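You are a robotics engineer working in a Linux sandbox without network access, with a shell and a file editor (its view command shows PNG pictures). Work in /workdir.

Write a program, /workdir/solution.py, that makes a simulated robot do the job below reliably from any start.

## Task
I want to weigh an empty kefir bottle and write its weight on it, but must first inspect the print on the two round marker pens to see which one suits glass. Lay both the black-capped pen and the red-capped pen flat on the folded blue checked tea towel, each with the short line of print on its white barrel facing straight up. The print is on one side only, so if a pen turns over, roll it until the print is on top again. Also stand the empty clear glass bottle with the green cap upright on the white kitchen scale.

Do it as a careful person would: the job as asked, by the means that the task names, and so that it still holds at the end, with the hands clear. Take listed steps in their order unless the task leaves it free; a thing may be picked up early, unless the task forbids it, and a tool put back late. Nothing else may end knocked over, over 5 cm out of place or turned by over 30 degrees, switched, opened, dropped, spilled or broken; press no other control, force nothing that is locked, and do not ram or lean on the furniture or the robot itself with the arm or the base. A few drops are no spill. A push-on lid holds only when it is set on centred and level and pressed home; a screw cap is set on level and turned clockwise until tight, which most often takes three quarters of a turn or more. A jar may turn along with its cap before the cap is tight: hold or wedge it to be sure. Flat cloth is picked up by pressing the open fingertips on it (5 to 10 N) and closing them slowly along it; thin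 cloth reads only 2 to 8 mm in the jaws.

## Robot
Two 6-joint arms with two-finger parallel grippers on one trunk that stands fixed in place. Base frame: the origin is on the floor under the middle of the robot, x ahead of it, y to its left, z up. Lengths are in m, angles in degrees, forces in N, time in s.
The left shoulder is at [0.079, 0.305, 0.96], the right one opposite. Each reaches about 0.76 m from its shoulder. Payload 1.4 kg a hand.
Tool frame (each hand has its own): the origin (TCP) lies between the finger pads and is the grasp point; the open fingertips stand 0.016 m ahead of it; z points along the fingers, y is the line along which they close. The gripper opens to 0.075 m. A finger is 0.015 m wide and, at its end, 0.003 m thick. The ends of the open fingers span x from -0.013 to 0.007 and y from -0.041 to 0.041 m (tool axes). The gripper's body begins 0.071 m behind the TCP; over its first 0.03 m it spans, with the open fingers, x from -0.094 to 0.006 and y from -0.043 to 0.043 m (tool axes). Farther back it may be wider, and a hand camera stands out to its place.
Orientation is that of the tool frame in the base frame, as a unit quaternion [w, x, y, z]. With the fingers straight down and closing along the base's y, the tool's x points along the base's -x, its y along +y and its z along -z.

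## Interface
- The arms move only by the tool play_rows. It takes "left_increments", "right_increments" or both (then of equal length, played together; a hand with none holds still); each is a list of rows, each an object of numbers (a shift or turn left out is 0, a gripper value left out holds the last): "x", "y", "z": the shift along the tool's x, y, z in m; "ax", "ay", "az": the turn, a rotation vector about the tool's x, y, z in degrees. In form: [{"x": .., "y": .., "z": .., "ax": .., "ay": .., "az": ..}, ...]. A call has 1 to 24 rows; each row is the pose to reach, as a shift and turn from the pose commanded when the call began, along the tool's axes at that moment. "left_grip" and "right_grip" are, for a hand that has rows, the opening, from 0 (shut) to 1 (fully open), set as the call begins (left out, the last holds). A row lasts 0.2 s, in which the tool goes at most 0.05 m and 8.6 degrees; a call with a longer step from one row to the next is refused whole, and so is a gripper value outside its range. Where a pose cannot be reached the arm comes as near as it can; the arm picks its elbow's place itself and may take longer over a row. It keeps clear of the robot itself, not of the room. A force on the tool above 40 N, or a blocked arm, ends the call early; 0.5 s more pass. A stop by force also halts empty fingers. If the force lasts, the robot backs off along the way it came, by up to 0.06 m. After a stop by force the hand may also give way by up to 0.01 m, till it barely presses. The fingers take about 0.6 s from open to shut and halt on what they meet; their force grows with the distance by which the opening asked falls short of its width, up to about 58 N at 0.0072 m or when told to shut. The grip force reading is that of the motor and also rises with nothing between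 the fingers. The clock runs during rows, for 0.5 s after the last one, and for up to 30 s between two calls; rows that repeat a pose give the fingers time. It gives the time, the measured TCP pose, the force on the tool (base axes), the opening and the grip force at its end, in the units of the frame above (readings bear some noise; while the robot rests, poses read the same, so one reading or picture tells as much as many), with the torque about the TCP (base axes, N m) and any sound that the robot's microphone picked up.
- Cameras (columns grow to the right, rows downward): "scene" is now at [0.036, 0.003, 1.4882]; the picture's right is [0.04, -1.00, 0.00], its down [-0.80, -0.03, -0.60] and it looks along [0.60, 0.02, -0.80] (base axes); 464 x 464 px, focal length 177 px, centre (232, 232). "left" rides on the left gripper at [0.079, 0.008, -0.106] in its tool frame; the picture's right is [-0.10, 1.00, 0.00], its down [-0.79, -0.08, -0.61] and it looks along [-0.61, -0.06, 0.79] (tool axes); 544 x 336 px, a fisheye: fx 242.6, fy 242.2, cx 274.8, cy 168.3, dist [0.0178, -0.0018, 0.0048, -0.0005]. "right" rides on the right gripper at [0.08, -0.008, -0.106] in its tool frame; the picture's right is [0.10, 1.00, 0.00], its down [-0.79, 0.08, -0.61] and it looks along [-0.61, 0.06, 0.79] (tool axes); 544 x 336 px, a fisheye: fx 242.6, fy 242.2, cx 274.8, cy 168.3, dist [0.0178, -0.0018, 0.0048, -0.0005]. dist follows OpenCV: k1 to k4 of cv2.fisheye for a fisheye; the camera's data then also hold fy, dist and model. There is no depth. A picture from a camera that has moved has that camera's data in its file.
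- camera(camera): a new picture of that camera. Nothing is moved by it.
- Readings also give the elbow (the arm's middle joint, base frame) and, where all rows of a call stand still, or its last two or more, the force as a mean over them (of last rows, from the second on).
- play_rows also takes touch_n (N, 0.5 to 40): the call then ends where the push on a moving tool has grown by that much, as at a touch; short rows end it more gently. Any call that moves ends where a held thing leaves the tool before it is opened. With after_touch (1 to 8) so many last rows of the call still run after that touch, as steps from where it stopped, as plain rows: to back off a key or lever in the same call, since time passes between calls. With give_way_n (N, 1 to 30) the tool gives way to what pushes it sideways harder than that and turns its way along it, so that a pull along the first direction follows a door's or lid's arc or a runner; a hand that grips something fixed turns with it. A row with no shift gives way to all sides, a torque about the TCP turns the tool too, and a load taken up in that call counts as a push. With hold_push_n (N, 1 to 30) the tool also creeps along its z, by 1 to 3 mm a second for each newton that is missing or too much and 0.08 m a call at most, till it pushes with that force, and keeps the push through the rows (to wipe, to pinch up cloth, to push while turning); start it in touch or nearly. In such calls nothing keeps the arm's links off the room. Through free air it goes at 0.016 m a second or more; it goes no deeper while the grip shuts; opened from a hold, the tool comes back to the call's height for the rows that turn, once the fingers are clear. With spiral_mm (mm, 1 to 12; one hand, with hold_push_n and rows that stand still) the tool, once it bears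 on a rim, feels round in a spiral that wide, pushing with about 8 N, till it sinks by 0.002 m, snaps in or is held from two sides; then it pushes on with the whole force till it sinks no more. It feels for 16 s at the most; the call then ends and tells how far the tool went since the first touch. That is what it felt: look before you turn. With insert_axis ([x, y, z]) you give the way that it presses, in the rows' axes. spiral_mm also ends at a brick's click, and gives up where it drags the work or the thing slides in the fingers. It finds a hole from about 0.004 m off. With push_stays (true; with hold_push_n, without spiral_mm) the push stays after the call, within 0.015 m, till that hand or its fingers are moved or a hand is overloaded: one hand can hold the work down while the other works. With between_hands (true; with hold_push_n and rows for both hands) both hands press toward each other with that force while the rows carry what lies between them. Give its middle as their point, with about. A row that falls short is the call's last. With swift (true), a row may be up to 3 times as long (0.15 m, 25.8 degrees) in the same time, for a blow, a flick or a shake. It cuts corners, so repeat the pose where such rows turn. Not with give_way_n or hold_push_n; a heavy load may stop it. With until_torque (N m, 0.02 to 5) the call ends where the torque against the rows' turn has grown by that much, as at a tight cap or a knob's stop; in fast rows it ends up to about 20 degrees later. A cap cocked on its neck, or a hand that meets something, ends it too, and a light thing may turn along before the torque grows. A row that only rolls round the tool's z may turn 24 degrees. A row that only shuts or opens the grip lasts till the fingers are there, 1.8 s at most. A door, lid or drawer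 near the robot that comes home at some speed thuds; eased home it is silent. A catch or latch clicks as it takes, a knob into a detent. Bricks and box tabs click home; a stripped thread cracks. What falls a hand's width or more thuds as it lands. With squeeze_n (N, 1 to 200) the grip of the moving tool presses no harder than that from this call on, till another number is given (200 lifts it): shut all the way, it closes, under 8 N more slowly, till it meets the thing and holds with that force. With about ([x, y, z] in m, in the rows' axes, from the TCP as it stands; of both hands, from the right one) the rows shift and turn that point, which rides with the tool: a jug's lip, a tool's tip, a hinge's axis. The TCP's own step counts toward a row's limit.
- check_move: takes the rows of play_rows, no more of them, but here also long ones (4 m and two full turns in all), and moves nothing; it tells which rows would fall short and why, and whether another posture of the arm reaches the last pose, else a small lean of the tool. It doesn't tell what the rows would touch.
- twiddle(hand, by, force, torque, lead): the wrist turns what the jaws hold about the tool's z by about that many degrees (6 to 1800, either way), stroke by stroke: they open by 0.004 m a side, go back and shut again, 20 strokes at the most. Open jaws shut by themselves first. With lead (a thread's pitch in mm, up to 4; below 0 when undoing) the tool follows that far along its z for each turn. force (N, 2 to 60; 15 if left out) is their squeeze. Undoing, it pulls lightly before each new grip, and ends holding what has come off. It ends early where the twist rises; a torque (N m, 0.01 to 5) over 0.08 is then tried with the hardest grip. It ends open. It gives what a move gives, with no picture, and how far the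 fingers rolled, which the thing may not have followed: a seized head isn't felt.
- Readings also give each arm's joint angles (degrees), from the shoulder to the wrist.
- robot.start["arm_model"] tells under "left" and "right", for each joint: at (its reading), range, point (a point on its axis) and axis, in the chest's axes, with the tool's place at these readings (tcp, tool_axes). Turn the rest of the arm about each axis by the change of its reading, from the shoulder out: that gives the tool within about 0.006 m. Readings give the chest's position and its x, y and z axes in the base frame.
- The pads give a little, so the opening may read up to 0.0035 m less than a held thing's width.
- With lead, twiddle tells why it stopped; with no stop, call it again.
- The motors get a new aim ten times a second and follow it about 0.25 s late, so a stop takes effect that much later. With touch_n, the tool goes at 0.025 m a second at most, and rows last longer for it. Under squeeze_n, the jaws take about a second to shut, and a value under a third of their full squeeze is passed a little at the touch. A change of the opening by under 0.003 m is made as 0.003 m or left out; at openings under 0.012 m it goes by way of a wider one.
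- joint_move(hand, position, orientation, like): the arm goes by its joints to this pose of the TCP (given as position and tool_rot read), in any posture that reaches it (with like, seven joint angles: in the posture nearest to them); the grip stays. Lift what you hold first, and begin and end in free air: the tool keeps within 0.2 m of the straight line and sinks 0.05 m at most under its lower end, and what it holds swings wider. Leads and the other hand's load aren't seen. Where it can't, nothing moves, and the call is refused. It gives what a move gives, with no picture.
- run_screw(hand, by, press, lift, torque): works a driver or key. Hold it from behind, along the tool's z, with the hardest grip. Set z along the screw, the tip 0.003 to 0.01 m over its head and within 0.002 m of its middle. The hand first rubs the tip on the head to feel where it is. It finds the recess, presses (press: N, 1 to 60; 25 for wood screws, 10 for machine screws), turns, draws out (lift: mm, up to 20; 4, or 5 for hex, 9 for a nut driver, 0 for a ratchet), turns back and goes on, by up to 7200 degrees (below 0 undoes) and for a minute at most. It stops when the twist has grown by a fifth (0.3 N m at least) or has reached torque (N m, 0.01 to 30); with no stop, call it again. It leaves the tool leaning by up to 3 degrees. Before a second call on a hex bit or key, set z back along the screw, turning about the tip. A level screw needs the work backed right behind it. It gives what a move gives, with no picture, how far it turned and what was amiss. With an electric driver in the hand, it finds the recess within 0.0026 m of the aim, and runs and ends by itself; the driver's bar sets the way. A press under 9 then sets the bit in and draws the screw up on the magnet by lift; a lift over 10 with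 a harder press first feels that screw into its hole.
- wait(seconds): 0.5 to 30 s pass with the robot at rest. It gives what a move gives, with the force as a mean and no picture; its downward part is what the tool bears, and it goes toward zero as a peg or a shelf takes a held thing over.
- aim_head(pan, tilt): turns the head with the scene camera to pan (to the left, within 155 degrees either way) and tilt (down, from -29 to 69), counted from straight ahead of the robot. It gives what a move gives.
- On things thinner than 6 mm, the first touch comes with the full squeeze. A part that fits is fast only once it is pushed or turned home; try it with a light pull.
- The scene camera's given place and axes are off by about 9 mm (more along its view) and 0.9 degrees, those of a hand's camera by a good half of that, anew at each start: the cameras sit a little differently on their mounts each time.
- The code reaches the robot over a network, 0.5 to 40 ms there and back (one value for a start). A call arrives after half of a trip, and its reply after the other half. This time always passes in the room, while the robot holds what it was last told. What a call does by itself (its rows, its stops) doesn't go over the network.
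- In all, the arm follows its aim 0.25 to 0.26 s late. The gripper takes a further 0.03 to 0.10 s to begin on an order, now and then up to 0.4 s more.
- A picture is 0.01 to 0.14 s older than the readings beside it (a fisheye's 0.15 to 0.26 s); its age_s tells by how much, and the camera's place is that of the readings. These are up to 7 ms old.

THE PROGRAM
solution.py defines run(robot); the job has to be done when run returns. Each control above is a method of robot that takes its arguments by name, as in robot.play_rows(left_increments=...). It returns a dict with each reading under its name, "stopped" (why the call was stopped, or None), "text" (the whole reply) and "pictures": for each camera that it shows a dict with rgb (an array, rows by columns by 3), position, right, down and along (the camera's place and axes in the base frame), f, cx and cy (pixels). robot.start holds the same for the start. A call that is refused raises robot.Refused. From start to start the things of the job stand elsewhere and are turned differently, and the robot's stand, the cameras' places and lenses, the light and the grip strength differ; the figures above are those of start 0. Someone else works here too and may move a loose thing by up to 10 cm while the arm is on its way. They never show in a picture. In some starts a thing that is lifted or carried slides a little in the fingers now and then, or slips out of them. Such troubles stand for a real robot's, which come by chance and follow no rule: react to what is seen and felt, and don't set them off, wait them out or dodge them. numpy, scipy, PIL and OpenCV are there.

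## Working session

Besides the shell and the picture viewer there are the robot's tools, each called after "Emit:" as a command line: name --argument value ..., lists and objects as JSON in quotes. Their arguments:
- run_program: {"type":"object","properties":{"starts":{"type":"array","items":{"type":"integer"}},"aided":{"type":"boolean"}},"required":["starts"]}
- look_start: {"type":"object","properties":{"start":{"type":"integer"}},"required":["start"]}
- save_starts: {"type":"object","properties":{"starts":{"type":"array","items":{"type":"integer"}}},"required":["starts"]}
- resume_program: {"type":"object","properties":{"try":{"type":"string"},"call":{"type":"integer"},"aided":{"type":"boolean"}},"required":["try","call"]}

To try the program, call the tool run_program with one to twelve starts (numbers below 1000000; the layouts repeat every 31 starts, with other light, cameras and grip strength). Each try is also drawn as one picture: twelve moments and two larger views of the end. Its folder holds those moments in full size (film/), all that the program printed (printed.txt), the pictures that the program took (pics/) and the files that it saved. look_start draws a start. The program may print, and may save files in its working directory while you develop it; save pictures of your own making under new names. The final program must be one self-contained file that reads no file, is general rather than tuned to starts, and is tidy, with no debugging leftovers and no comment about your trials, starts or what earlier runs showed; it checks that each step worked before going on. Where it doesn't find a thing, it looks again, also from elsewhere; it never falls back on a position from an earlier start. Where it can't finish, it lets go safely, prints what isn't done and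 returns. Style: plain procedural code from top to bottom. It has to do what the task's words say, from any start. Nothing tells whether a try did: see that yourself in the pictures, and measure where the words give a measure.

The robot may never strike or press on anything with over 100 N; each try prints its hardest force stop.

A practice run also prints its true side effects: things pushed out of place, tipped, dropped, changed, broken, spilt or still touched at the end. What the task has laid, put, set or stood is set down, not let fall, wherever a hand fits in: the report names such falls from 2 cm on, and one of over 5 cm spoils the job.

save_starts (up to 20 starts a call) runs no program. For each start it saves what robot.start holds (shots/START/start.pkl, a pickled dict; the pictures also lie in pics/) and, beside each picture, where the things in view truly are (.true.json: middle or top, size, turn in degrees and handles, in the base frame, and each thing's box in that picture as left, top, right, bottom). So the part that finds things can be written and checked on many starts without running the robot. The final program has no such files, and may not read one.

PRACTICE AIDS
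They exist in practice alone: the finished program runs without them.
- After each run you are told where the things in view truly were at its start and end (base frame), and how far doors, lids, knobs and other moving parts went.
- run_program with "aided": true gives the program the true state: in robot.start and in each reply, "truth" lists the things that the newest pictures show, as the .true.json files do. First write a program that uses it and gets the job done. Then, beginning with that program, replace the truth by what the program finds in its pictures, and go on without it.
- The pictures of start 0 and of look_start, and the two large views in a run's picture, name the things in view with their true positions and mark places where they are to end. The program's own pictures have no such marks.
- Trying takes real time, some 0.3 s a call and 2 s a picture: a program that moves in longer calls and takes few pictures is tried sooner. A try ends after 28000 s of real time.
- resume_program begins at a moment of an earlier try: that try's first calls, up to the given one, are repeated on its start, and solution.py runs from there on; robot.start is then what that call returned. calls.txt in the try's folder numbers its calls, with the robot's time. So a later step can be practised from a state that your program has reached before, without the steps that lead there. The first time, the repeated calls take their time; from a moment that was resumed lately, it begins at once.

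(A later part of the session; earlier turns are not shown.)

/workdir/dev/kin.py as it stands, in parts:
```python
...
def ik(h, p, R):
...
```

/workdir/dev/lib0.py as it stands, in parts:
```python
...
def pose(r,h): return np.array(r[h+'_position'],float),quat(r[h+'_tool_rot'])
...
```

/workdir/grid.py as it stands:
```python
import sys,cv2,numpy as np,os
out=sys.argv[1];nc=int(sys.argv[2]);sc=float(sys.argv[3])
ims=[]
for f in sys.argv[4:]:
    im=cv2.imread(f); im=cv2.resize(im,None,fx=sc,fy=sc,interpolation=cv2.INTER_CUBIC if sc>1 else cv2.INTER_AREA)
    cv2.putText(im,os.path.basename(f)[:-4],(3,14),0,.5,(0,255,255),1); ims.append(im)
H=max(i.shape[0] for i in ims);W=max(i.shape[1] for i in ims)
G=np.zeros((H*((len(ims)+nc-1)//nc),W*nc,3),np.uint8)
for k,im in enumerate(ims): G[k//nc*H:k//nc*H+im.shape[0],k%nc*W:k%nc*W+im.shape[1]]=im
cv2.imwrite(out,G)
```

Emit:
run_program --starts '[0,3,7]' --aided true

```text
start 0: the program ran to its end; ended at 65 s after 65 calls; force stops 0; side effects: none; picture: runs/004_start0/film.png
truly, at the start (base frame, m): marker pen middle [0.52, -0.295, 0.919], turned 150.0 degrees; folded tea towel middle [0.483, -0.108, 0.918], turned -101.0 degrees; marker pen middle [0.527, 0.081, 0.919], turned -12.0 degrees; glass bottle middle [0.715, 0.066, 1.023], turned -92.0 degrees; kitchen scale pan top [0.538, 0.22, 0.928], turned -90.0 degrees; kitchen scale tare button middle [0.434, 0.165, 0.929], slid to -0.0 (shut 0.0, open 0.002); kitchen scale middle [0.52, 0.22, 0.919], turned -90.0 degrees; top left unit drawer middle [0.577, 0.45, 0.786], slid to 0.0 (shut 0.0, open 0.475); second left unit drawer middle [0.577, 0.45, 0.641], slid to 0.0 (shut 0.0, open 0.475); right middle cupboard door middle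 [0.379, -0.449, 0.515], turned to 0.0 degrees (shut 0.0, open 108.0); kitchen timer middle [0.66, 0.54, 0.927], turned -80.0 degrees; dial middle [0.66, 0.54, 0.958], turned to 0.0 degrees (shut 0.0, open 355.0); muslin jar cover middle [0.73, -0.44, 0.91], its own corners [[0.635, -0.378, 0.91], [0.668, -0.535, 0.91], [0.825, -0.502, 0.91], [0.792, -0.345, 0.91]], 100% lying open
truly, at the end (base frame, m): marker pen middle [0.52, -0.295, 0.919], turned 150.0 degrees; folded tea towel middle [0.483, -0.108, 0.918], turned -101.0 degrees; marker pen middle [0.527, 0.081, 0.919], turned -12.0 degrees; glass bottle middle [0.715, 0.066, 1.023], turned -92.0 degrees; kitchen scale pan top [0.538, 0.22, 0.928], turned -90.0 degrees; kitchen scale tare button middle [0.434, 0.165, 0.929], slid to -0.0 (shut 0.0, open 0.002); kitchen scale middle [0.52, 0.22, 0.919], turned -90.0 degrees; green bottle cap middle [0.715, 0.066, 1.131], turned -92.0 degrees; small glass bowl middle [0.73, 0.17, 0.939], turned -90.0 degrees
truly, parts that move: kitchen scale tare button slides from 0 (shut) to 2 (open) mm: -0 at the start, -0 to -0 on the way, -0 at the end; top left unit drawer slides from 0 (shut) to 475 (open) mm: 0 at the start, 0 to 0 on the way, 0 at the end; second left unit drawer slides from 0 (shut) to 475 (open) mm: 0 at the start, 0 to 0 on the way, 0 at the end; right middle cupboard door turns from 0 (shut) to 108 (open) degrees: 0 at the start, 0 to 0 on the way, 0 at the end; dial turns from 0 (shut) to 355 (open) degrees: 0 at the start, 0 to 0 on the way, 0 at the end; kettle switch turns from 0 (shut) to 14 (open) degrees: 0 at the start, 0 to 0 on the way, 0 at the end; kettle lid turns from 0 (shut) to 82 (open) degrees: -0 at the start, -0 to -0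 on the way, -0 at the end
3] rot [ 0.6  1.  -0.1] F [3.8, -0.8, -0.1] open 0.0748 0.1 stop None
step right t 37.1 cmd [ 0.481  -0.4678  1.0075] err mm [-0.4  3.2 -8. ] rot [ 0.7  1.2 -0.2] F [2.3, -0.6, -0.7] open 0.0748 0.0 stop None
step right t 37.8 cmd [ 0.4813 -0.4704  1.0101] err mm [-0.4  3.2 -6.1] rot [ 0.8  0.9 -0.2] F [7.3, -2.4, 3.1] open 0.0748 0.1 stop None
step right t 38.6 cmd [ 0.4816 -0.473   1.0126] err mm [ 0.5  3.7 -6.3] rot [ 0.5  0.8 -0.1] F [4.7, -1.0, 2.2] open 0.0748 0.0 stop None
step right t 39.3 cmd [ 0.4818 -0.4756  1.0152] err mm [ 0.   4.  -8.4] rot [0.8 1.1 0.2] F [-4.0, 1.6, -4.8] open 0.0748 0.0 stop None
step right t 40.1 cmd [ 0.4816 -0.473   1.0126] err mm [ 0.1  1.8 -5.6] rot [0.3 0.7 0.1] F [0.7, -0.5, -0.5] open 0.0748 0.0 stop None
step right t 40.8 cmd [ 0.4813 -0.4704  1.0101] err mm [ 0.1  0.2 -4. ] rot [0.1 0.3 0.1] F [4.8, -2.2, 2.4] open 0.0748 0.1 stop None
step right t 41.6 cmd [ 0.481  -0.4678  1.0075] err mm [-0.5 -0.7 -2.8] rot [-0.2  0.2  0.2] F [5.3, -2.1, 2.5] open 0.0748 0.0 stop None
step right t 42.3 cmd [ 0.4807 -0.4652  1.005 ] err mm [-0.9 -1.5 -3.1] rot [-0.1  0.2  0.2] F [3.3, -0.9, 1.6] open 0.0748 0.0 stop None
step right t 43.1 cmd [ 0.4804 -0.4626  1.0025] err mm [-1.2 -1.9 -0.5] rot [-0.4 -0.1  0.1] F [3.1, -2.4, 2.2] open 0.0748 0.1 stop None
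step right t 43.8 cmd [ 0.48 -0.46  1.  ] err mm [-1.7 -1.1  1.5] rot [-0.4 -0.1  0.2] F [-6.1, 1.2, -3.0] open 0.0748 0.2 stop None
step right t 44.6 cmd [ 0.4796 -0.4574  0.9975] err mm [-1.1 -2.1  3.5] rot [-0.5 -0.7  0.2] F [-1.4, 0.4, 1.1] open 0.0748 0.1 stop None
step right t 45.3 cmd [ 0.4792 -0.4548  0.9951] err mm [-1.  -2.2  4.8] rot [-0.4 -0.9  0.1] F [-3.7, 0.3, -0.1] open 0.0748 0.0 stop None
step right t 46.2 cmd [ 0.4787 -0.4522  0.9927] err mm [-1.9 -0.7  3.2] rot [-0.4 -0.5  0.1] F [-11.4, 3.4, -5.5] open 0.0748 0.0 stop None
step right t 46.9 cmd [ 0.4782 -0.4496  0.9903] err mm [-1.3 -1.5  3.3] rot [-0.5 -0.4  0.1] F [-0.2, -0.5, -0.1] open 0.0748 0.0 stop None
 left t 58.3 cmd [0.44 0.04 1.  ] err mm [ 0.1 -1.1  1.7] rot [-0.4 -0.4 -0.3] F [4.9, -4.0, 2.8] open 0.0 43.8 stop None
 right t 61.9 cmd [ 0.43 -0.06  1.04] err mm [-1.2 -1.4  0.8] rot [-0.1 -0.4 -0.4] F [-5.1, -2.1, -3.2] open 0.0748 0.0 stop None
 right t 63.2 cmd [ 0.43 -0.1   1.12] err mm [-0.5  1.8 -5.3] rot [-0.6  0.7  0.1] F [9.1, 2.7, 5.1] open 0.0748 0.1 stop None
 left t 64.8 cmd [0.44 0.04 1.  ] err mm [-0.6  0.2 -0.6] rot [ 0.   0.1 -0.2] F [-4.1, 3.0, -2.3] open 0.0751 0.0 stop None

start 3: the program ran to its end; ended at 61 s after 65 calls; force stops 0; side effects: none; picture: runs/004_start3/film.png
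truly, at the start (base frame, m): marker pen middle [0.482, -0.401, 0.919], turned -156.0 degrees; folded tea towel middle [0.614, -0.146, 0.918], turned 27.0 degrees; marker pen middle [0.459, -0.023, 0.919], turned 101.0 degrees; glass bottle middle [0.7, 0.02, 1.023], turned -90.0 degrees; kitchen scale pan top [0.588, 0.17, 0.928], turned -90.0 degrees; kitchen scale tare button middle [0.484, 0.115, 0.929], slid to -0.0 (shut 0.0, open 0.002); kitchen scale middle [0.57, 0.17, 0.919], turned -90.0 degrees; top left unit drawer middle [0.627, 0.4, 0.786], slid to 0.0 (shut 0.0, open 0.475); right middle cupboard door middle [0.429, -0.499, 0.515], turned to 0.0 degrees (shut 0.0, open 108.0); wooden spoon middle [0.47, -0.9, 0.918], turned -90.0 degrees; second left unit drawer middle [0.627, 0.4, 0.641], slid to 0.0 (shut 0.0, open 0.475); kitchen timer middle [0.71, 0.49, 0.927], turned -80.0 degrees
truly, at the end (base frame, m): marker pen middle [0.482, -0.401, 0.919], turned -156.0 degrees; folded tea towel middle [0.614, -0.146, 0.918], turned 27.0 degrees; marker pen middle [0.459, -0.023, 0.919], turned 101.0 degrees; glass bottle middle [0.7, 0.02, 1.023], turned -90.0 degrees; kitchen scale pan top [0.588, 0.17, 0.928], turned -90.0 degrees; kitchen scale tare button middle [0.484, 0.115, 0.929], slid to -0.0 (shut 0.0, open 0.002); kitchen scale middle [0.57, 0.17, 0.919], turned -90.0 degrees; green bottle cap middle [0.7, 0.02, 1.131], turned -90.0 degrees; small glass bowl middle [0.78, 0.12, 0.939], turned -90.0 degrees
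truly, parts that move: kitchen scale tare button slides from 0 (shut) to 2 (open) mm: -0 at the start, -0 to -0 on the way, -0 at the end; top left unit drawer slides from 0 (shut) to 475 (open) mm: 0 at the start, 0 to 0 on the way, 0 at the end; right middle cupboard door turns from 0 (shut) to 108 (open) degrees: 0 at the start, 0 to 0 on the way, 0 at the end; second left unit drawer slides from 0 (shut) to 475 (open) mm: 0 at the start, 0 to 0 on the way, 0 at the end; dial turns from 0 (shut) to 355 (open) degrees: 0 at the start, 0 to 0 on the way, 0 at the end; kettle switch turns from 0 (shut) to 14 (open) degrees: 0 at the start, 0 to 0 on the way, 0 at the end
rot [ 0.5  0.7 -0.1] F [-3.0, 2.5, -2.7] open 0.0745 0.0 stop None
step right t 34.2 cmd [ 0.481  -0.4678  1.0075] err mm [ 0.8  1.8 -4.5] rot [ 0.7  0.4 -0.2] F [11.3, -4.1, 5.2] open 0.0745 0.0 stop None
step right t 35.0 cmd [ 0.4813 -0.4704  1.0101] err mm [-0.2  2.4 -4.9] rot [ 0.4  0.7 -0.3] F [-1.9, 1.5, -2.8] open 0.0745 0.0 stop None
step right t 35.8 cmd [ 0.4816 -0.473   1.0126] err mm [ 0.   2.  -4.7] rot [0.5 0.4 0.3] F [-6.1, 2.9, -3.5] open 0.0745 0.1 stop None
step right t 36.6 cmd [ 0.4818 -0.4756  1.0152] err mm [ 0.1  1.8 -3.5] rot [0.6 0.3 0.3] F [4.3, -1.0, 0.2] open 0.0745 0.0 stop None
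step right t 37.3 cmd [ 0.4816 -0.473   1.0126] err mm [-0.6  0.3 -2.8] rot [0.2 0.2 0.3] F [-2.0, 1.1, -1.8] open 0.0745 0.0 stop None
step right t 38.0 cmd [ 0.4813 -0.4704  1.0101] err mm [-1.2 -0.7 -4. ] rot [-0.   0.3  0.3] F [6.3, -3.0, 3.7] open 0.0745 0.0 stop None
step right t 38.8 cmd [ 0.481  -0.4678  1.0075] err mm [-1.3 -1.9 -1.9] rot [-0.  -0.1  0.3] F [2.7, -2.3, 1.4] open 0.0745 0.1 stop None
step right t 39.5 cmd [ 0.4807 -0.4652  1.005 ] err mm [-2.1 -2.7  0.4] rot [-0.2 -0.2  0.3] F [2.1, -0.6, 2.0] open 0.0745 0.0 stop None
step right t 40.2 cmd [ 0.4804 -0.4626  1.0025] err mm [-1.7 -2.6 -0.5] rot [-0.4 -0.2  0.2] F [4.6, -2.8, 2.6] open 0.0745 0.0 stop None
step right t 40.9 cmd [ 0.48 -0.46  1.  ] err mm [-3.  -1.6  0.5] rot [-0.3 -0.  -0.1] F [-11.1, 3.8, -5.9] open 0.0745 0.2 stop None
step right t 41.6 cmd [ 0.4796 -0.4574  0.9975] err mm [-2.5 -2.1  2. ] rot [-0.5 -0.3 -0. ] F [-11.4, 3.3, -5.3] open 0.0745 0.0 stop None
step right t 42.3 cmd [ 0.4792 -0.4548  0.9951] err mm [-2.  -2.1  1.4] rot [-0.6 -0.4 -0. ] F [-6.0, 1.7, -2.8] open 0.0745 0.1 stop None
step right t 43.0 cmd [ 0.4787 -0.4522  0.9927] err mm [-1.7 -1.8  2.8] rot [-0.4 -0.3  0.1] F [-5.6, 1.0, -3.0] open 0.0745 0.1 stop None
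step right t 43.8 cmd [ 0.4782 -0.4496  0.9903] err mm [-1.  -1.6  4.2] rot [-0.6 -0.6  0.1] F [-4.5, 0.6, -1.5] open 0.0745 0.0 stop None
 left t 54.8 cmd [0.44 0.04 1.  ] err mm [-3.  -0.4  2.6] rot [-0.2 -0.2 -0.3] F [-9.3, 7.6, -6.2] open 0.0 39.2 stop None
 right t 58.3 cmd [ 0.43 -0.06  1.04] err mm [-1.3  0.5  1.9] rot [ 0.1 -0.4 -0.7] F [0.6, 0.3, 2.0] open 0.0745 0.1 stop None
 right t 59.6 cmd [ 0.43 -0.1   1.12] err mm [-0.6  2.7 -5.7] rot [-0.7  0.7  0. ] F [-2.1, -0.1, -4.0] open 0.0745 0.1 stop None
 left t 61.2 cmd [0.44 0.04 1.  ] err mm [-2.8 -1.8 -2.6] rot [ 0.   0.2 -0.3] F [-2.0, 0.7, -0.9] open 0.0745 0.0 stop None

start 7: the program ran to its end; ended at 63 s after 65 calls; force stops 0; side effects: none; picture: runs/004_start7/film.png
truly, at the start (base frame, m): marker pen middle [0.524, -0.344, 0.919], turned -70.0 degrees; folded tea towel middle [0.512, -0.054, 0.918], turned -168.0 degrees; marker pen middle [0.483, 0.123, 0.919], turned -38.0 degrees; glass bottle middle [0.685, 0.044, 1.023], turned -17.0 degrees; kitchen scale pan top [0.538, 0.27, 0.928], turned -90.0 degrees; kitchen scale tare button middle [0.434, 0.215, 0.929], slid to -0.0 (shut 0.0, open 0.002); kitchen scale middle [0.52, 0.27, 0.919], turned -90.0 degrees; wooden spoon middle [0.42, -0.8, 0.918], turned -90.0 degrees; top left unit drawer middle [0.577, 0.5, 0.786], slid to 0.0 (shut 0.0, open 0.475); small glass bowl middle [0.73, 0.22, 0.939], turned -90.0 degrees
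truly, at the end (base frame, m): marker pen middle [0.524, -0.344, 0.919], turned -70.0 degrees; folded tea towel middle [0.512, -0.054, 0.918], turned -168.0 degrees; marker pen middle [0.483, 0.123, 0.919], turned -38.0 degrees; glass bottle middle [0.685, 0.044, 1.023], turned -17.0 degrees; kitchen scale pan top [0.538, 0.27, 0.928], turned -90.0 degrees; kitchen scale tare button middle [0.434, 0.215, 0.929], slid to -0.0 (shut 0.0, open 0.002); kitchen scale middle [0.52, 0.27, 0.919], turned -90.0 degrees; green bottle cap middle [0.685, 0.044, 1.131], turned -17.0 degrees; small glass bowl middle [0.73, 0.22, 0.939], turned -90.0 degrees; cotton string middle [0.792, -0.224, 0.911]
truly, parts that move: kitchen scale tare button slides from 0 (shut) to 2 (open) mm: -0 at the start, -0 to -0 on the way, -0 at the end; top left unit drawer slides from 0 (shut) to 475 (open) mm: 0 at the start, 0 to 0 on the way, 0 at the end; dial turns from 0 (shut) to 355 (open) degrees: 0 at the start, 0 to 0 on the way, 0 at the end; kettle switch turns from 0 (shut) to 14 (open) degrees: 0 at the start, 0 to 0 on the way, 0 at the end; second left unit drawer slides from 0 (shut) to 475 (open) mm: 0 at the start, 0 to 0 on the way, 0 at the end; right unit drawer slides from 0 (shut) to 475 (open) mm: 0 at the start, 0 to 0 on the way, 0 at the end
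005 ] err mm [-0.7  5.7 -5. ] rot [0.7 0.9 0. ] F [-2.2, 1.5, -2.9] open 0.075 0.0 stop None
step right t 33.9 cmd [ 0.481  -0.4678  1.0075] err mm [ 0.1  3.7 -4. ] rot [0.5 0.5 0.1] F [12.4, -3.1, 5.0] open 0.075 0.1 stop None
step right t 34.7 cmd [ 0.4813 -0.4704  1.0101] err mm [-0.   4.1 -5.5] rot [0.5 0.6 0.1] F [5.9, -1.3, 2.0] open 0.075 0.1 stop None
step right t 35.5 cmd [ 0.4816 -0.473   1.0126] err mm [-1.   4.1 -5.5] rot [0.6 0.9 0.2] F [9.4, -2.7, 2.7] open 0.075 0.2 stop None
step right t 36.2 cmd [ 0.4818 -0.4756  1.0152] err mm [ 0.   4.2 -5.9] rot [0.4 0.5 0.3] F [-3.7, 1.6, -4.0] open 0.075 0.1 stop None
step right t 37.0 cmd [ 0.4816 -0.473   1.0126] err mm [-0.9  2.2 -1.6] rot [0.1 0.1 0.1] F [-3.1, 1.9, -1.7] open 0.075 0.1 stop None
step right t 38.1 cmd [ 0.4813 -0.4704  1.0101] err mm [0.2 1.8 0.9] rot [-0.2 -0.2  0.2] F [8.3, -4.3, 5.0] open 0.075 0.1 stop None
step right t 39.0 cmd [ 0.481  -0.4678  1.0075] err mm [-1.1 -0.4 -1.8] rot [-0.3 -0.1  0.3] F [10.1, -3.3, 5.1] open 0.075 0.0 stop None
step right t 39.7 cmd [ 0.4807 -0.4652  1.005 ] err mm [-1.8 -1.5  0.7] rot [-0.4 -0.1  0.2] F [-10.7, 4.8, -6.1] open 0.075 0.1 stop None
step right t 40.4 cmd [ 0.4804 -0.4626  1.0025] err mm [-1.4 -2.6  0.9] rot [-0.7 -0.4  0.1] F [5.3, -2.6, 3.2] open 0.075 0.0 stop None
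step right t 41.2 cmd [ 0.48 -0.46  1.  ] err mm [-1.  -1.5  0.3] rot [-0.5 -0.5  0.2] F [-6.5, 1.8, -3.1] open 0.075 0.1 stop None
step right t 41.9 cmd [ 0.4796 -0.4574  0.9975] err mm [-2.5 -1.7  2.2] rot [-0.5 -0.4  0.1] F [-4.5, -0.3, -0.9] open 0.075 0.1 stop None
step right t 42.6 cmd [ 0.4792 -0.4548  0.9951] err mm [-2.3 -1.6  1.2] rot [-0.3 -0.1  0.1] F [3.2, -1.0, 1.3] open 0.075 0.1 stop None
step right t 43.4 cmd [ 0.4787 -0.4522  0.9927] err mm [-2.4 -1.8  1.3] rot [-0.6 -0.2  0.1] F [6.2, -2.7, 5.2] open 0.075 0.0 stop None
step right t 44.1 cmd [ 0.4782 -0.4496  0.9903] err mm [-2.6 -2.   1.1] rot [-0.4 -0.3  0.1] F [5.2, -2.3, 2.7] open 0.075 0.1 stop None
 left t 55.2 cmd [0.44 0.04 1.  ] err mm [10.8 -6.6  0. ] rot [-1.8 -2.2 -0.2] F [-9.4, 7.3, -6.5] open 0.0 41.5 stop None
 right t 58.8 cmd [ 0.43 -0.06  1.04] err mm [ 1.2 -3.8  2.5] rot [-0.2 -0.  -0.5] F [-6.1, -2.8, -4.1] open 0.075 0.0 stop None
 right t 60.1 cmd [ 0.43 -0.1   1.12] err mm [ 0.1  0.8 -6.8] rot [-0.7  0.8 -0.1] F [-1.7, -0.2, -4.3] open 0.075 0.0 stop None
 left t 62.5 cmd [0.44 0.04 1.  ] err mm [14.7 -8.6  1.8] rot [-2.5 -3.2 -0.1] F [3.4, -1.7, 2.0] open 0.075 0.0 stop None
```

```bash
cd /workdir; cat > t3.py <<'E'
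exec(open('dev/lib0.py').read());exec(open('dev/kin.py').read())
np.set_printoptions(suppress=True,linewidth=200)
Ls=[[ (t,c,r) for t,c,r in pickle.load(open(f'runs/004_start{s}/log.pkl','rb')) if 'step' in t or t=='wait'] for s in (0,7)]
for row in zip(*Ls):
    print(*[ '%5.1f '%ik('right',*c['right'])[0][0]+' '.join('%5.2f'%x for x in ik('right',*pose(r,'right'))[0]-ik('right',*c['right'])[0])+' | ' for t,c,r in row])
E
python3 t3.py; for s in 0 3 7; do python3 t2.py runs/004_start$s | sed -n '1p;4p;5p;8,12p'; done; P=runs/004_start3/pics; ls $P | grep png | tr '\n' ' '; python3 grid.py v/g.png 2 1.5 $(ls $P/*.png | tail -5)
```

```text
-20.7 -0.15 -1.13  0.92 -0.60 -0.29 -0.09 |  -20.7 -0.23 -0.56  0.48 -0.45 -0.11 -0.04 | 
-20.5 -0.16 -0.56  0.09 -0.17 -0.25 -0.08 |  -20.5 -0.13 -0.34 -0.24  0.43 -0.24 -0.08 | 
-20.3 -0.01 -0.61 -0.10 -0.05 -0.52  0.03 |  -20.3 -0.11 -0.71  0.66 -0.39 -0.58  0.04 | 
-20.1 -0.11 -0.61 -0.28  0.10 -0.29 -0.04 |  -20.1 -0.18 -0.93  0.64 -0.52 -0.39 -0.01 | 
-19.9 -0.24 -0.75  0.46 -0.34 -0.19 -0.26 |  -19.9 -0.38 -0.91  0.73 -0.41 -0.06 -0.28 | 
-19.7 -0.20 -0.43  0.38 -0.08 -0.21 -0.24 |  -19.7 -0.34 -1.14  0.76 -0.67 -0.21 -0.36 | 
-19.9 -0.02 -0.10 -0.01  0.23 -0.05 -0.05 |  -19.9 -0.12 -0.76  0.79 -0.28 -0.18 -0.16 | 
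-20.1  0.10 -0.02  0.39  0.09 -0.02  0.17 |  -20.1 -0.03 -0.02 -0.45  0.69  0.06  0.06 | 
-20.3  0.19  0.09  0.40 -0.28  0.15  0.28 |  -20.3  0.10 -0.18  0.68 -0.15  0.26  0.20 | 
-20.5  0.35  0.33  0.35  0.15 -0.12  0.50 |  -20.5  0.19 -0.13  0.96 -0.48  0.37  0.42 | 
-20.7  0.41  0.59  0.31  0.35 -0.19  0.42 |  -20.7  0.28 -0.48  2.14 -1.15  0.22  0.48 | 
-20.9  0.33  0.55  0.44  0.05  0.14  0.39 |  -20.9  0.39 -0.28  1.46 -0.47  0.19  0.57 | 
-21.1  0.33  0.68  0.13  0.16  0.07  0.38 |  -21.1  0.51 -0.09  0.94  0.04  0.17  0.57 | 
-21.3  0.34  0.72  0.40  0.05  0.05  0.48 |  -21.3  0.53  0.12  0.88  0.07  0.15  0.57 | 
-21.5  0.29  0.63  0.71  0.01  0.05  0.53 |  -21.5  0.33  0.12  0.69 -0.12  0.24  0.26 | 
-21.7  0.21  0.47  0.52  0.12  0.29  0.48 |  -21.7  0.40 -0.13  1.45 -0.60  0.14  0.31 | 
-21.9  0.41  0.27  0.97 -0.36  0.00  0.52 |  -21.9  0.37  0.02  1.17 -0.17  0.14  0.25 | 
-22.1  0.36  0.51  0.99 -0.16  0.23  0.25 |  -22.1  0.41 -0.46  2.14 -1.07  0.18  0.19 | 
-21.9  0.21  0.24  0.86 -0.36  0.02  0.09 |  -21.9  0.20 -0.63  1.44 -0.66  0.05  0.08 | 
-21.7  0.04 -0.06  1.02 -0.66 -0.00 -0.06 |  -21.7  0.27 -0.62  0.87 -0.56 -0.14  0.04 | 
-21.5 -0.01 -0.39  1.34 -0.88 -0.20 -0.23 |  -21.5 -0.02 -0.90  2.00 -1.25 -0.13 -0.34 | 
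-21.3 -0.14 -0.32  1.27 -0.81 -0.11 -0.35 |  -21.3 -0.13 -0.80  1.22 -0.66 -0.24 -0.46 | 
-21.1 -0.13 -0.61  1.19 -0.79 -0.31 -0.34 |  -21.1 -0.17 -1.06  1.66 -1.19 -0.44 -0.39 | 
-20.9 -0.09 -0.73  0.91 -0.43 -0.23 -0.39 |  -20.9 -0.09 -1.19  2.02 -1.44 -0.26 -0.39 | 
-20.7 -0.21 -1.01  0.97 -0.73 -0.11 -0.48 |  -20.7 -0.21 -1.37  1.86 -1.05 -0.18 -0.37 | 
-20.5 -0.27 -1.07  0.75 -0.62 -0.00 -0.39 |  -20.5 -0.19 -0.75  1.01 -0.42 -0.20 -0.35 | 
-20.3 -0.09 -1.20  1.33 -0.71 -0.17 -0.23 |  -20.3 -0.14 -1.16  1.70 -0.93 -0.43 -0.33 | 
-20.1 -0.10 -0.85  0.71 -0.42 -0.31 -0.27 |  -20.1 -0.25 -1.30  1.98 -1.11 -0.19 -0.40 | 
-20.1 -0.05 -0.66  0.41 -0.21 -0.35 -0.22 |  -20.1 -0.23 -1.15  1.77 -0.94 -0.22 -0.39 | 
-20.1 -0.03 -0.64  0.38 -0.20 -0.34 -0.31 |  -20.1 -0.22 -1.16  1.80 -0.95 -0.22 -0.38 | 
-20.1 -0.02 -0.65  0.40 -0.21 -0.34 -0.30 |  -20.1 -0.21 -1.19  1.86 -0.99 -0.23 -0.36 | 
left [21. 40. 45. 80. -1.  5.] n 373 res 0.29 ncc 0.87 dcam [ -0.  -10.9 -10. ] dtcp [ -1.4 -11.4 -11.8] rot [ 0.54  1.11 -0.68] 0.4s
left [21. 40. 45. 80. -1.  5.] n 419 res 0.28 ncc 0.90 dcam [  0.1 -11.1 -10.3] dtcp [ -1.1 -11.9 -11.9] rot [ 0.54  1.03 -0.85] 0.4s
right [-21.  40.  45.  79.   1.  -5.] n 564 res 0.45 ncc 0.90 dcam [-9.6 -0.7 -0.6] dtcp [-10.4   1.4  -2.2] rot [-0.62  1.01  1.69] 0.5s
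right [-21.  40.  45.  80.   1.  -5.] n 623 res 0.44 ncc 0.90 dcam [-9.7 -0.5 -0.1] dtcp [-10.6   1.6  -1.7] rot [-0.63  1.05  1.72] 0.5s
right [ 29.  27.  59.  72.  21. -42.] n 380 res 0.25 ncc 0.89 dcam [-3.   0.5 -1.7] dtcp [-4.6 -0.6 -4.8] rot [-1.69 -1.1   1.26] 0.4s
right [ 19.  21.  54.  77.  36. -47.] n 496 res 0.31 ncc 0.84 dcam [-2.9  3.1 -5.2] dtcp [-4.7  2.9 -8.4] rot [-1.55 -0.81  0.94] 0.4s
right [ 19.  21.  54.  77.  36. -47.] n 475 res 0.32 ncc 0.85 dcam [-3.3  3.4 -3.7] dtcp [-5.2  3.3 -6.5] rot [-1.47 -1.07  1.01] 0.4s
left [-34.  47.  32.  88.   8. -33.] n 525 res 0.32 ncc 0.88 dcam [ -0.9  -8.2 -12.3] dtcp [ -1.   -6.3 -12.7] rot [ 2.14  0.07 -0.61] 0.4s
left fail
left fail
right [-21.  40.  44.  80.   1.  -6.] n 528 res 0.33 ncc 0.86 dcam [-9.9  1.5 13.9] dtcp [-11.4  -0.8  12.6] rot [ 2.37  0.24 -3.21] 0.5s
right [-21.  40.  44.  81.   1.  -6.] n 614 res 0.35 ncc 0.88 dcam [-9.6  1.5 14.2] dtcp [-11.1  -0.8  12.8] rot [ 2.4   0.28 -3.13] 0.5s
right [ 29.  27.  58.  73.  21. -41.] n 366 res 0.27 ncc 0.79 dcam [-10.2  -9.2  14.6] dtcp [ -7.7 -10.8  12.2] rot [-0.51  2.83 -2.48] 0.4s
right [ 19.  21.  54.  77.  35. -47.] n 438 res 0.43 ncc 0.76 dcam [-12.8 -10.1  13. ] dtcp [-10.1 -10.9  11.3] rot [-0.08  3.22 -1.72] 0.5s
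right [ 19.  21.  54.  77.  35. -47.] n 397 res 0.41 ncc 0.76 dcam [-12.7 -10.1  13.2] dtcp [-10.  -10.9  11.4] rot [-0.09  3.21 -1.7 ] 0.4s
left [-35.  47.  33.  88.   8. -34.] n 665 res 0.32 ncc 0.84 dcam [-13.   14.5   1.5] dtcp [-10.7  20.5   4. ] rot [ 0.58 -1.43  2.81] 0.6s
left [21. 40. 44. 80. -1.  5.] n 383 res 0.39 ncc 0.88 dcam [-12.9 -22.2   1.7] dtcp [-16.3 -21.9  -2.4] rot [-0.09  2.31  0.25] 0.5s
left [21. 41. 43. 81. -2.  6.] n 337 res 0.30 ncc 0.86 dcam [-13.4 -23.1   1.6] dtcp [-16.9 -22.7  -2.5] rot [-0.06  2.31  0.26] 0.4s
right [-21.  40.  44.  81.   1.  -5.] n 635 res 0.25 ncc 0.82 dcam [-23.2 -18.8   6. ] dtcp [-22.3 -23.7   8.6] rot [-1.54 -1.08 -1.48] 0.5s
right [-21.  40.  44.  81.   1.  -5.] n 650 res 0.27 ncc 0.82 dcam [-22.9 -18.7   6.1] dtcp [-22.  -23.4   8.6] rot [-1.48 -1.05 -1.48] 0.5s
right [ 28.  28.  57.  74.  21. -42.] n 398 res 0.33 ncc 0.82 dcam [-19.3 -21.6   7.3] dtcp [-14.  -23.2   6.6] rot [-0.77 -1.83 -1.75] 0.4s
right [ 19.  21.  54.  77.  36. -47.] n 486 res 0.40 ncc 0.77 dcam [-17.4 -22.    6.4] dtcp [-14.  -23.    4.7] rot [-1.   -1.18 -1.33] 0.5s
right [ 19.  21.  54.  77.  35. -47.] n 464 res 0.39 ncc 0.78 dcam [-17.6 -22.    6.6] dtcp [-14.1 -23.    4.9] rot [-0.99 -1.19 -1.35] 0.5s
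left [-34.  48.  31.  85.   8. -33.] n 596 res 0.24 ncc 0.82 dcam [-15.  -17.2  -0.1] dtcp [-16.4 -12.7  -2.7] rot [3.07 1.08 0.14] 0.6s
000_left.png 000_right.png 000_scene.png 006_scene.png 009_left.png 011_left.png 014_left.png 016_left.png 021_right.png 023_right.png 025_right.png 027_right.png 069_right.png 071_right.png 073_right.png 074_left.png 075_scene.png 
```

View /workdir/v/g.png

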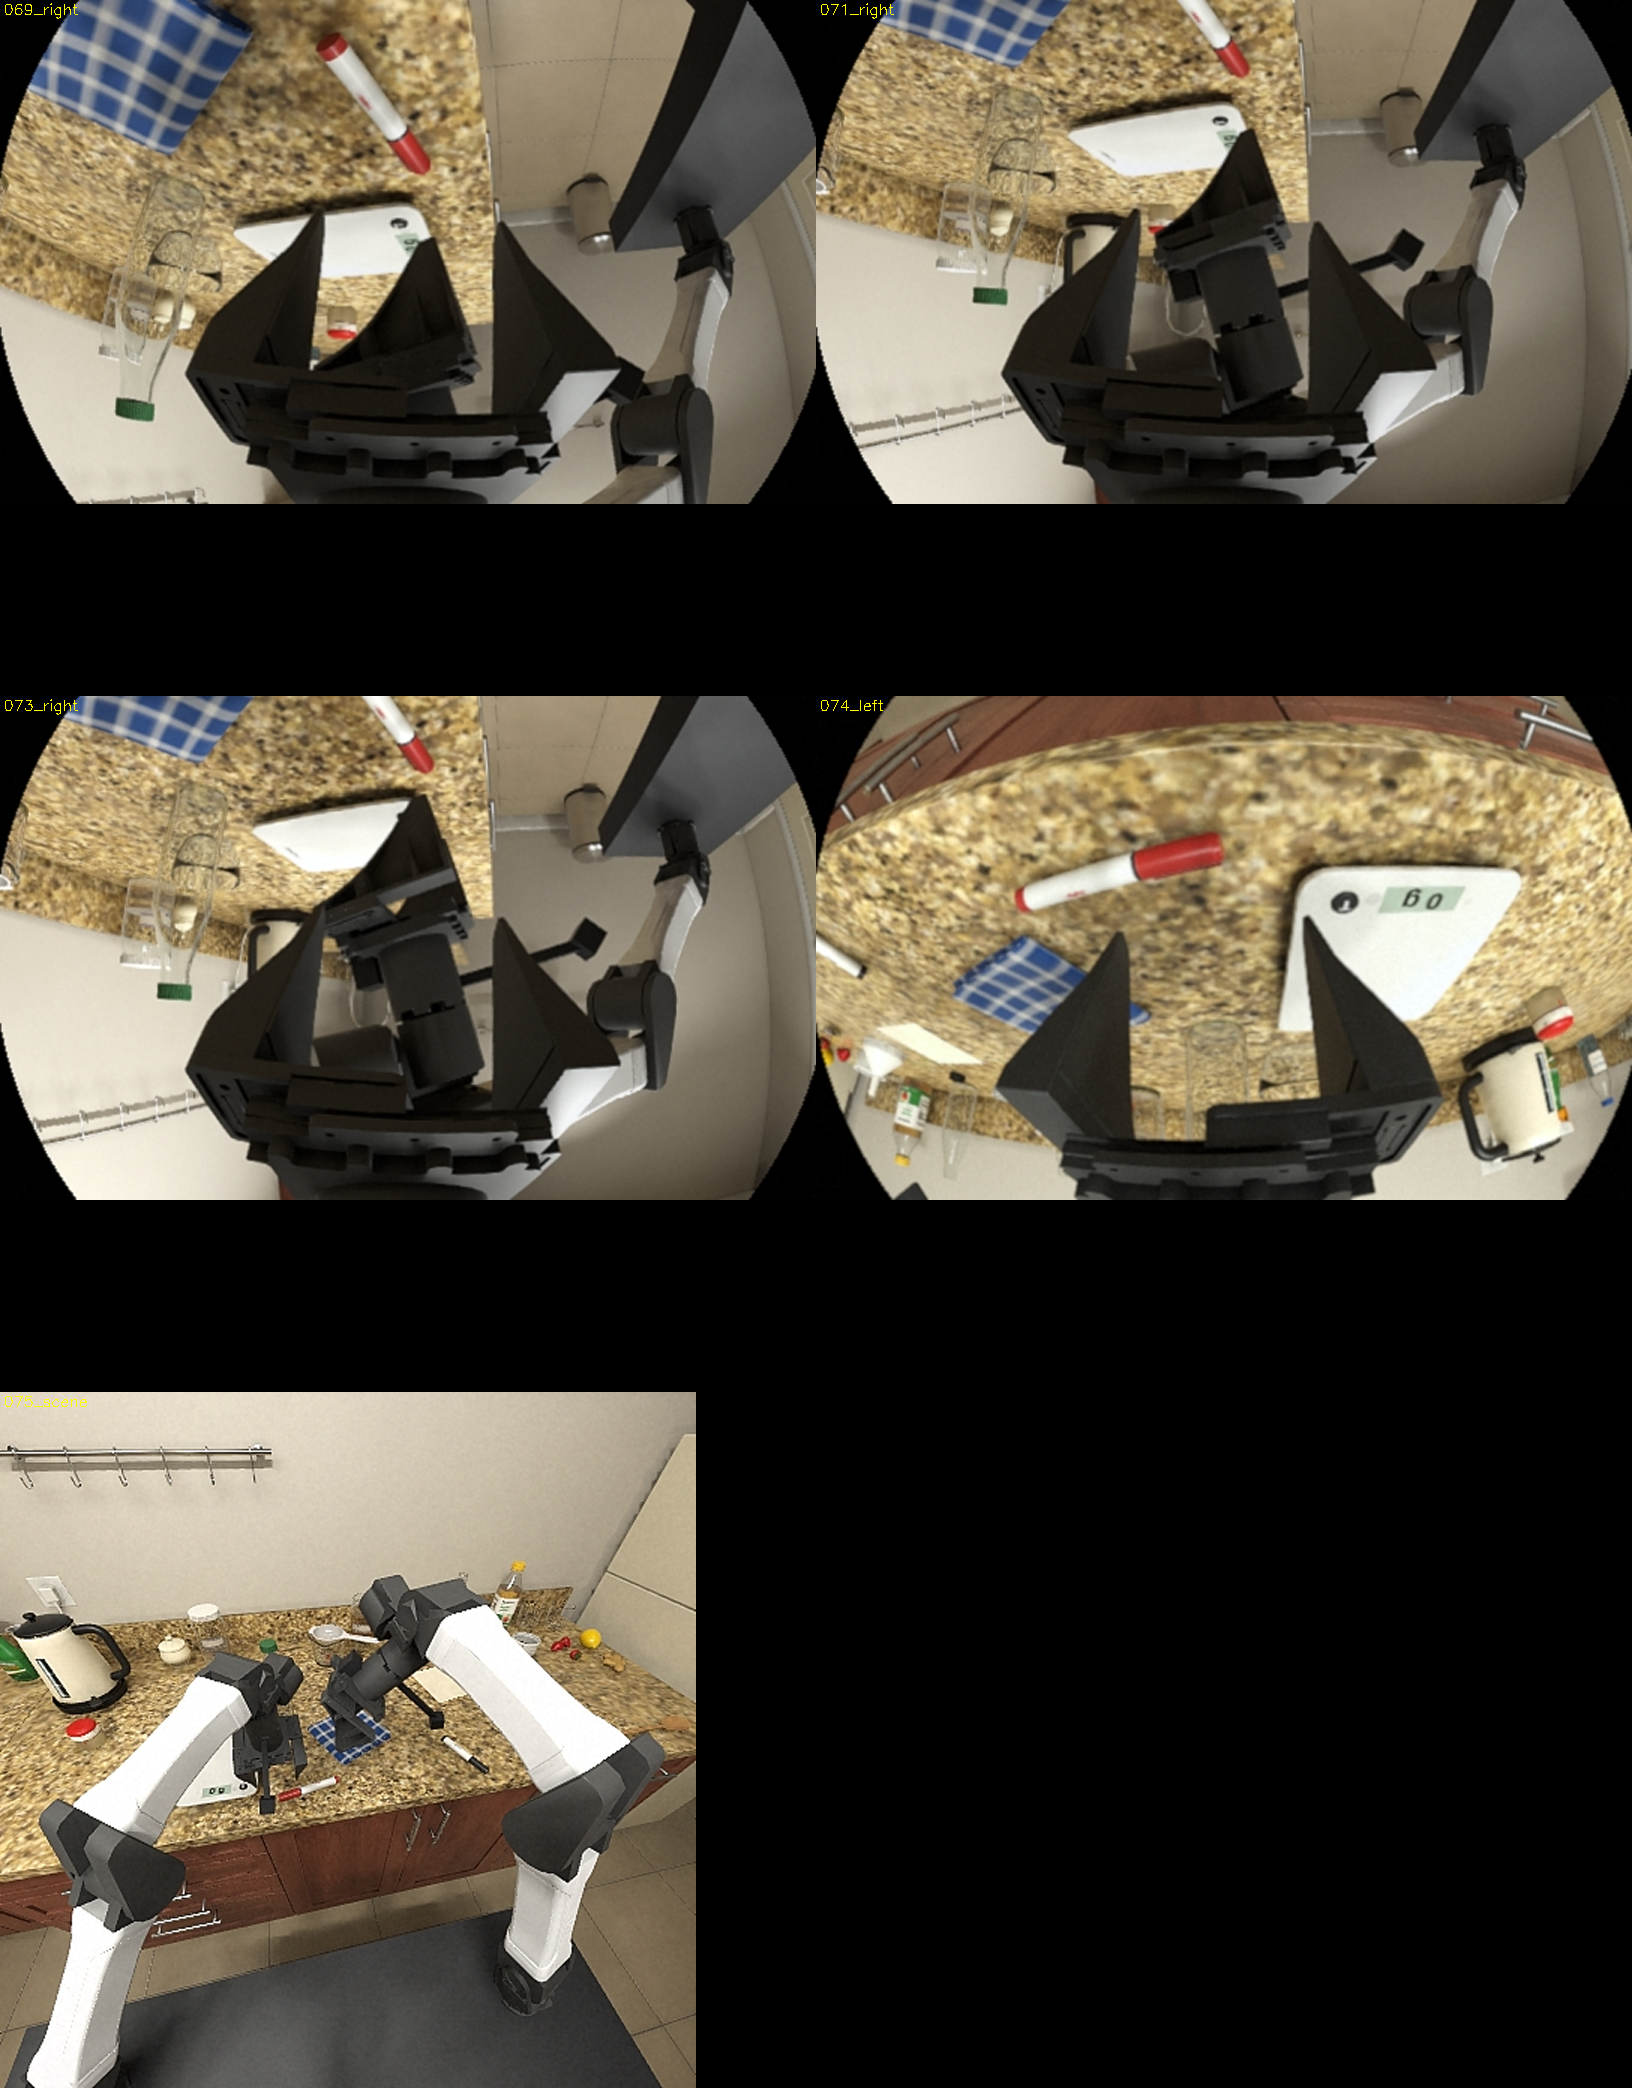

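```bash
cd /workdir; for s in 0 3 7; do sed -n '5,16p' runs/004_start$s/printed.txt | sed 's/cmd.*err mm//; s/ F .*open/ open/'; done | cut -c1-110; cat > t4.py <<'E'
import pickle,cv2,numpy as np
rows=[]
for s in (0,3,7):
    L=[r['pictures'][t.split(':')[1]]['rgb'] for t,c,r in pickle.load(open(f'runs/004_start{s}/log.pkl','rb')) if t.startswith('cam') and t.endswith('cal')]
    rows.append(np.hstack([L[0][125:215,170:390],L[4][125:215,170:390],L[7][125:215,230:320]]))
cv2.imwrite('v/g.png',cv2.resize(np.vstack(rows),None,fx=3,fy=3,interpolation=cv2.INTER_CUBIC)[...,::-1])
E
python3 t4.py
```

```text
cal left t 8.4  [-1.5  1.3  3.5] rot [ 0.6 -0.5  0.4] open 0.0751 0.0 stop None
 left t 9.6  [-1.5  1.3  3.6] rot [ 0.6 -0.5  0.4] open 0.0751 0.0 stop None
 left t 11.2  [-1.4  1.1  3.5] rot [ 0.5 -0.5  0.4] open 0.038 0.0 stop None
 left t 12.5  [-1.3  0.8  3.5] rot [ 0.4 -0.5  0.3] open 0.0191 0.1 stop None
 left t 13.9  [-1.3  1.1  3. ] rot [ 0.4 -0.4  0.3] open 0.0 44.1 stop None
 left t 16.4  [-1.7  1.8  3. ] rot [ 0.3 -0.4  0.5] open 0.0748 0.0 stop None
cal right t 18.6  [ 0.  -1.1  2.3] rot [-0.6 -0.7 -0.7] open 0.0751 0.2 stop None
 right t 19.7  [ 0.  -1.1  2.3] rot [-0.6 -0.7 -0.7] open 0.0751 0.0 stop None
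 right t 21.1  [ 0.1 -0.9  2.3] rot [-0.5 -0.7 -0.7] open 0.038 0.0 stop None
 right t 22.5  [ 0.2 -0.8  2.2] rot [-0.4 -0.7 -0.7] open 0.0191 0.0 stop None
 right t 23.9  [-0.7 -0.2  2.6] rot [-0.2 -0.5 -0.6] open 0.0 44.5 stop None
 right t 25.7  [-0.8 -0.6  2.9] rot [-0.3 -0.5 -0.7] open 0.0748 0.0 stop None
cal left t 8.4  [-1.1  0.5  0.8] rot [ 0.3 -0.3  0.3] open 0.0749 0.0 stop None
 left t 9.5  [-1.   0.3  0.9] rot [ 0.3 -0.3  0.3] open 0.0749 0.0 stop None
 left t 10.9  [-1.3  0.1 -1.3] rot [ 0.2 -0.1  0.3] open 0.0381 0.0 stop None
 left t 12.2  [-1.3  0.2 -1.2] rot [ 0.2 -0.   0.2] open 0.0189 0.0 stop None
 left t 13.5  [-1.1 -0.1 -1.2] rot [ 0.2 -0.   0.2] open 0.0 42.9 stop None
 left t 14.7  [-1.1 -0.1 -1.2] rot [ 0.2 -0.   0.2] open 0.0749 0.0 stop None
cal right t 16.8  [-1.4 -0.4  4.8] rot [-0.4 -0.5 -0.2] open 0.0749 0.0 stop None
 right t 17.9  [-1.5 -0.5  4.8] rot [-0.4 -0.5 -0.2] open 0.0749 0.0 stop None
 right t 19.4  [-0.8  0.1  5.4] rot [-0.4 -0.6 -0.1] open 0.0381 0.0 stop None
 right t 20.8  [-0.8  0.1  5.4] rot [-0.2 -0.6 -0.2] open 0.0189 0.0 stop None
 right t 22.1  [-0.7  0.4  5.3] rot [-0.3 -0.6 -0.1] open 0.0 43.6 stop None
 right t 23.2  [-0.7  0.3  5.2] rot [-0.3 -0.6 -0.1] open 0.0745 0.1 stop None
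cal left t 7.5  [0.9 3.9 2.2] rot [ 0.6 -0.7  0.8] open 0.075 0.0 stop None
 left t 8.7  [0.9 3.8 2.3] rot [ 0.6 -0.7  0.8] open 0.075 0.0 stop None
 left t 10.1  [1.  3.7 2.4] rot [ 0.5 -0.7  0.2] open 0.038 0.0 stop None
 left t 11.4  [0.7 3.4 2.2] rot [ 0.4 -0.3  0.2] open 0.019 0.1 stop None
 left t 12.8  [ 0.1  3.  -1.8] rot [-0.1  0.2  0.3] open 0.0 43.7 stop None
 left t 14.0  [ 0.7  3.  -0.5] rot [-0.  -0.1  0.1] open 0.0749 0.1 stop None
cal right t 16.1  [-2.4 -1.4  4.1] rot [-0.3 -0.  -0.7] open 0.075 0.2 stop None
 right t 17.3  [-2.4 -1.4  4.1] rot [-0.3 -0.  -0.7] open 0.075 0.1 stop None
 right t 18.6  [-1.5 -1.   3.9] rot [-0.3 -0.2 -0.5] open 0.038 0.0 stop None
 right t 20.0  [-1.4 -0.7  3.9] rot [-0.1 -0.3 -0.4] open 0.019 0.0 stop None
 right t 21.4  [-0.4 -0.8  4. ] rot [-0.3 -0.5 -0.3] open 0.0 43.9 stop None
 right t 22.6  [-0.1 -1.1  1.6] rot [-0.3 -0.4 -0.2] open 0.075 0.0 stop None
```

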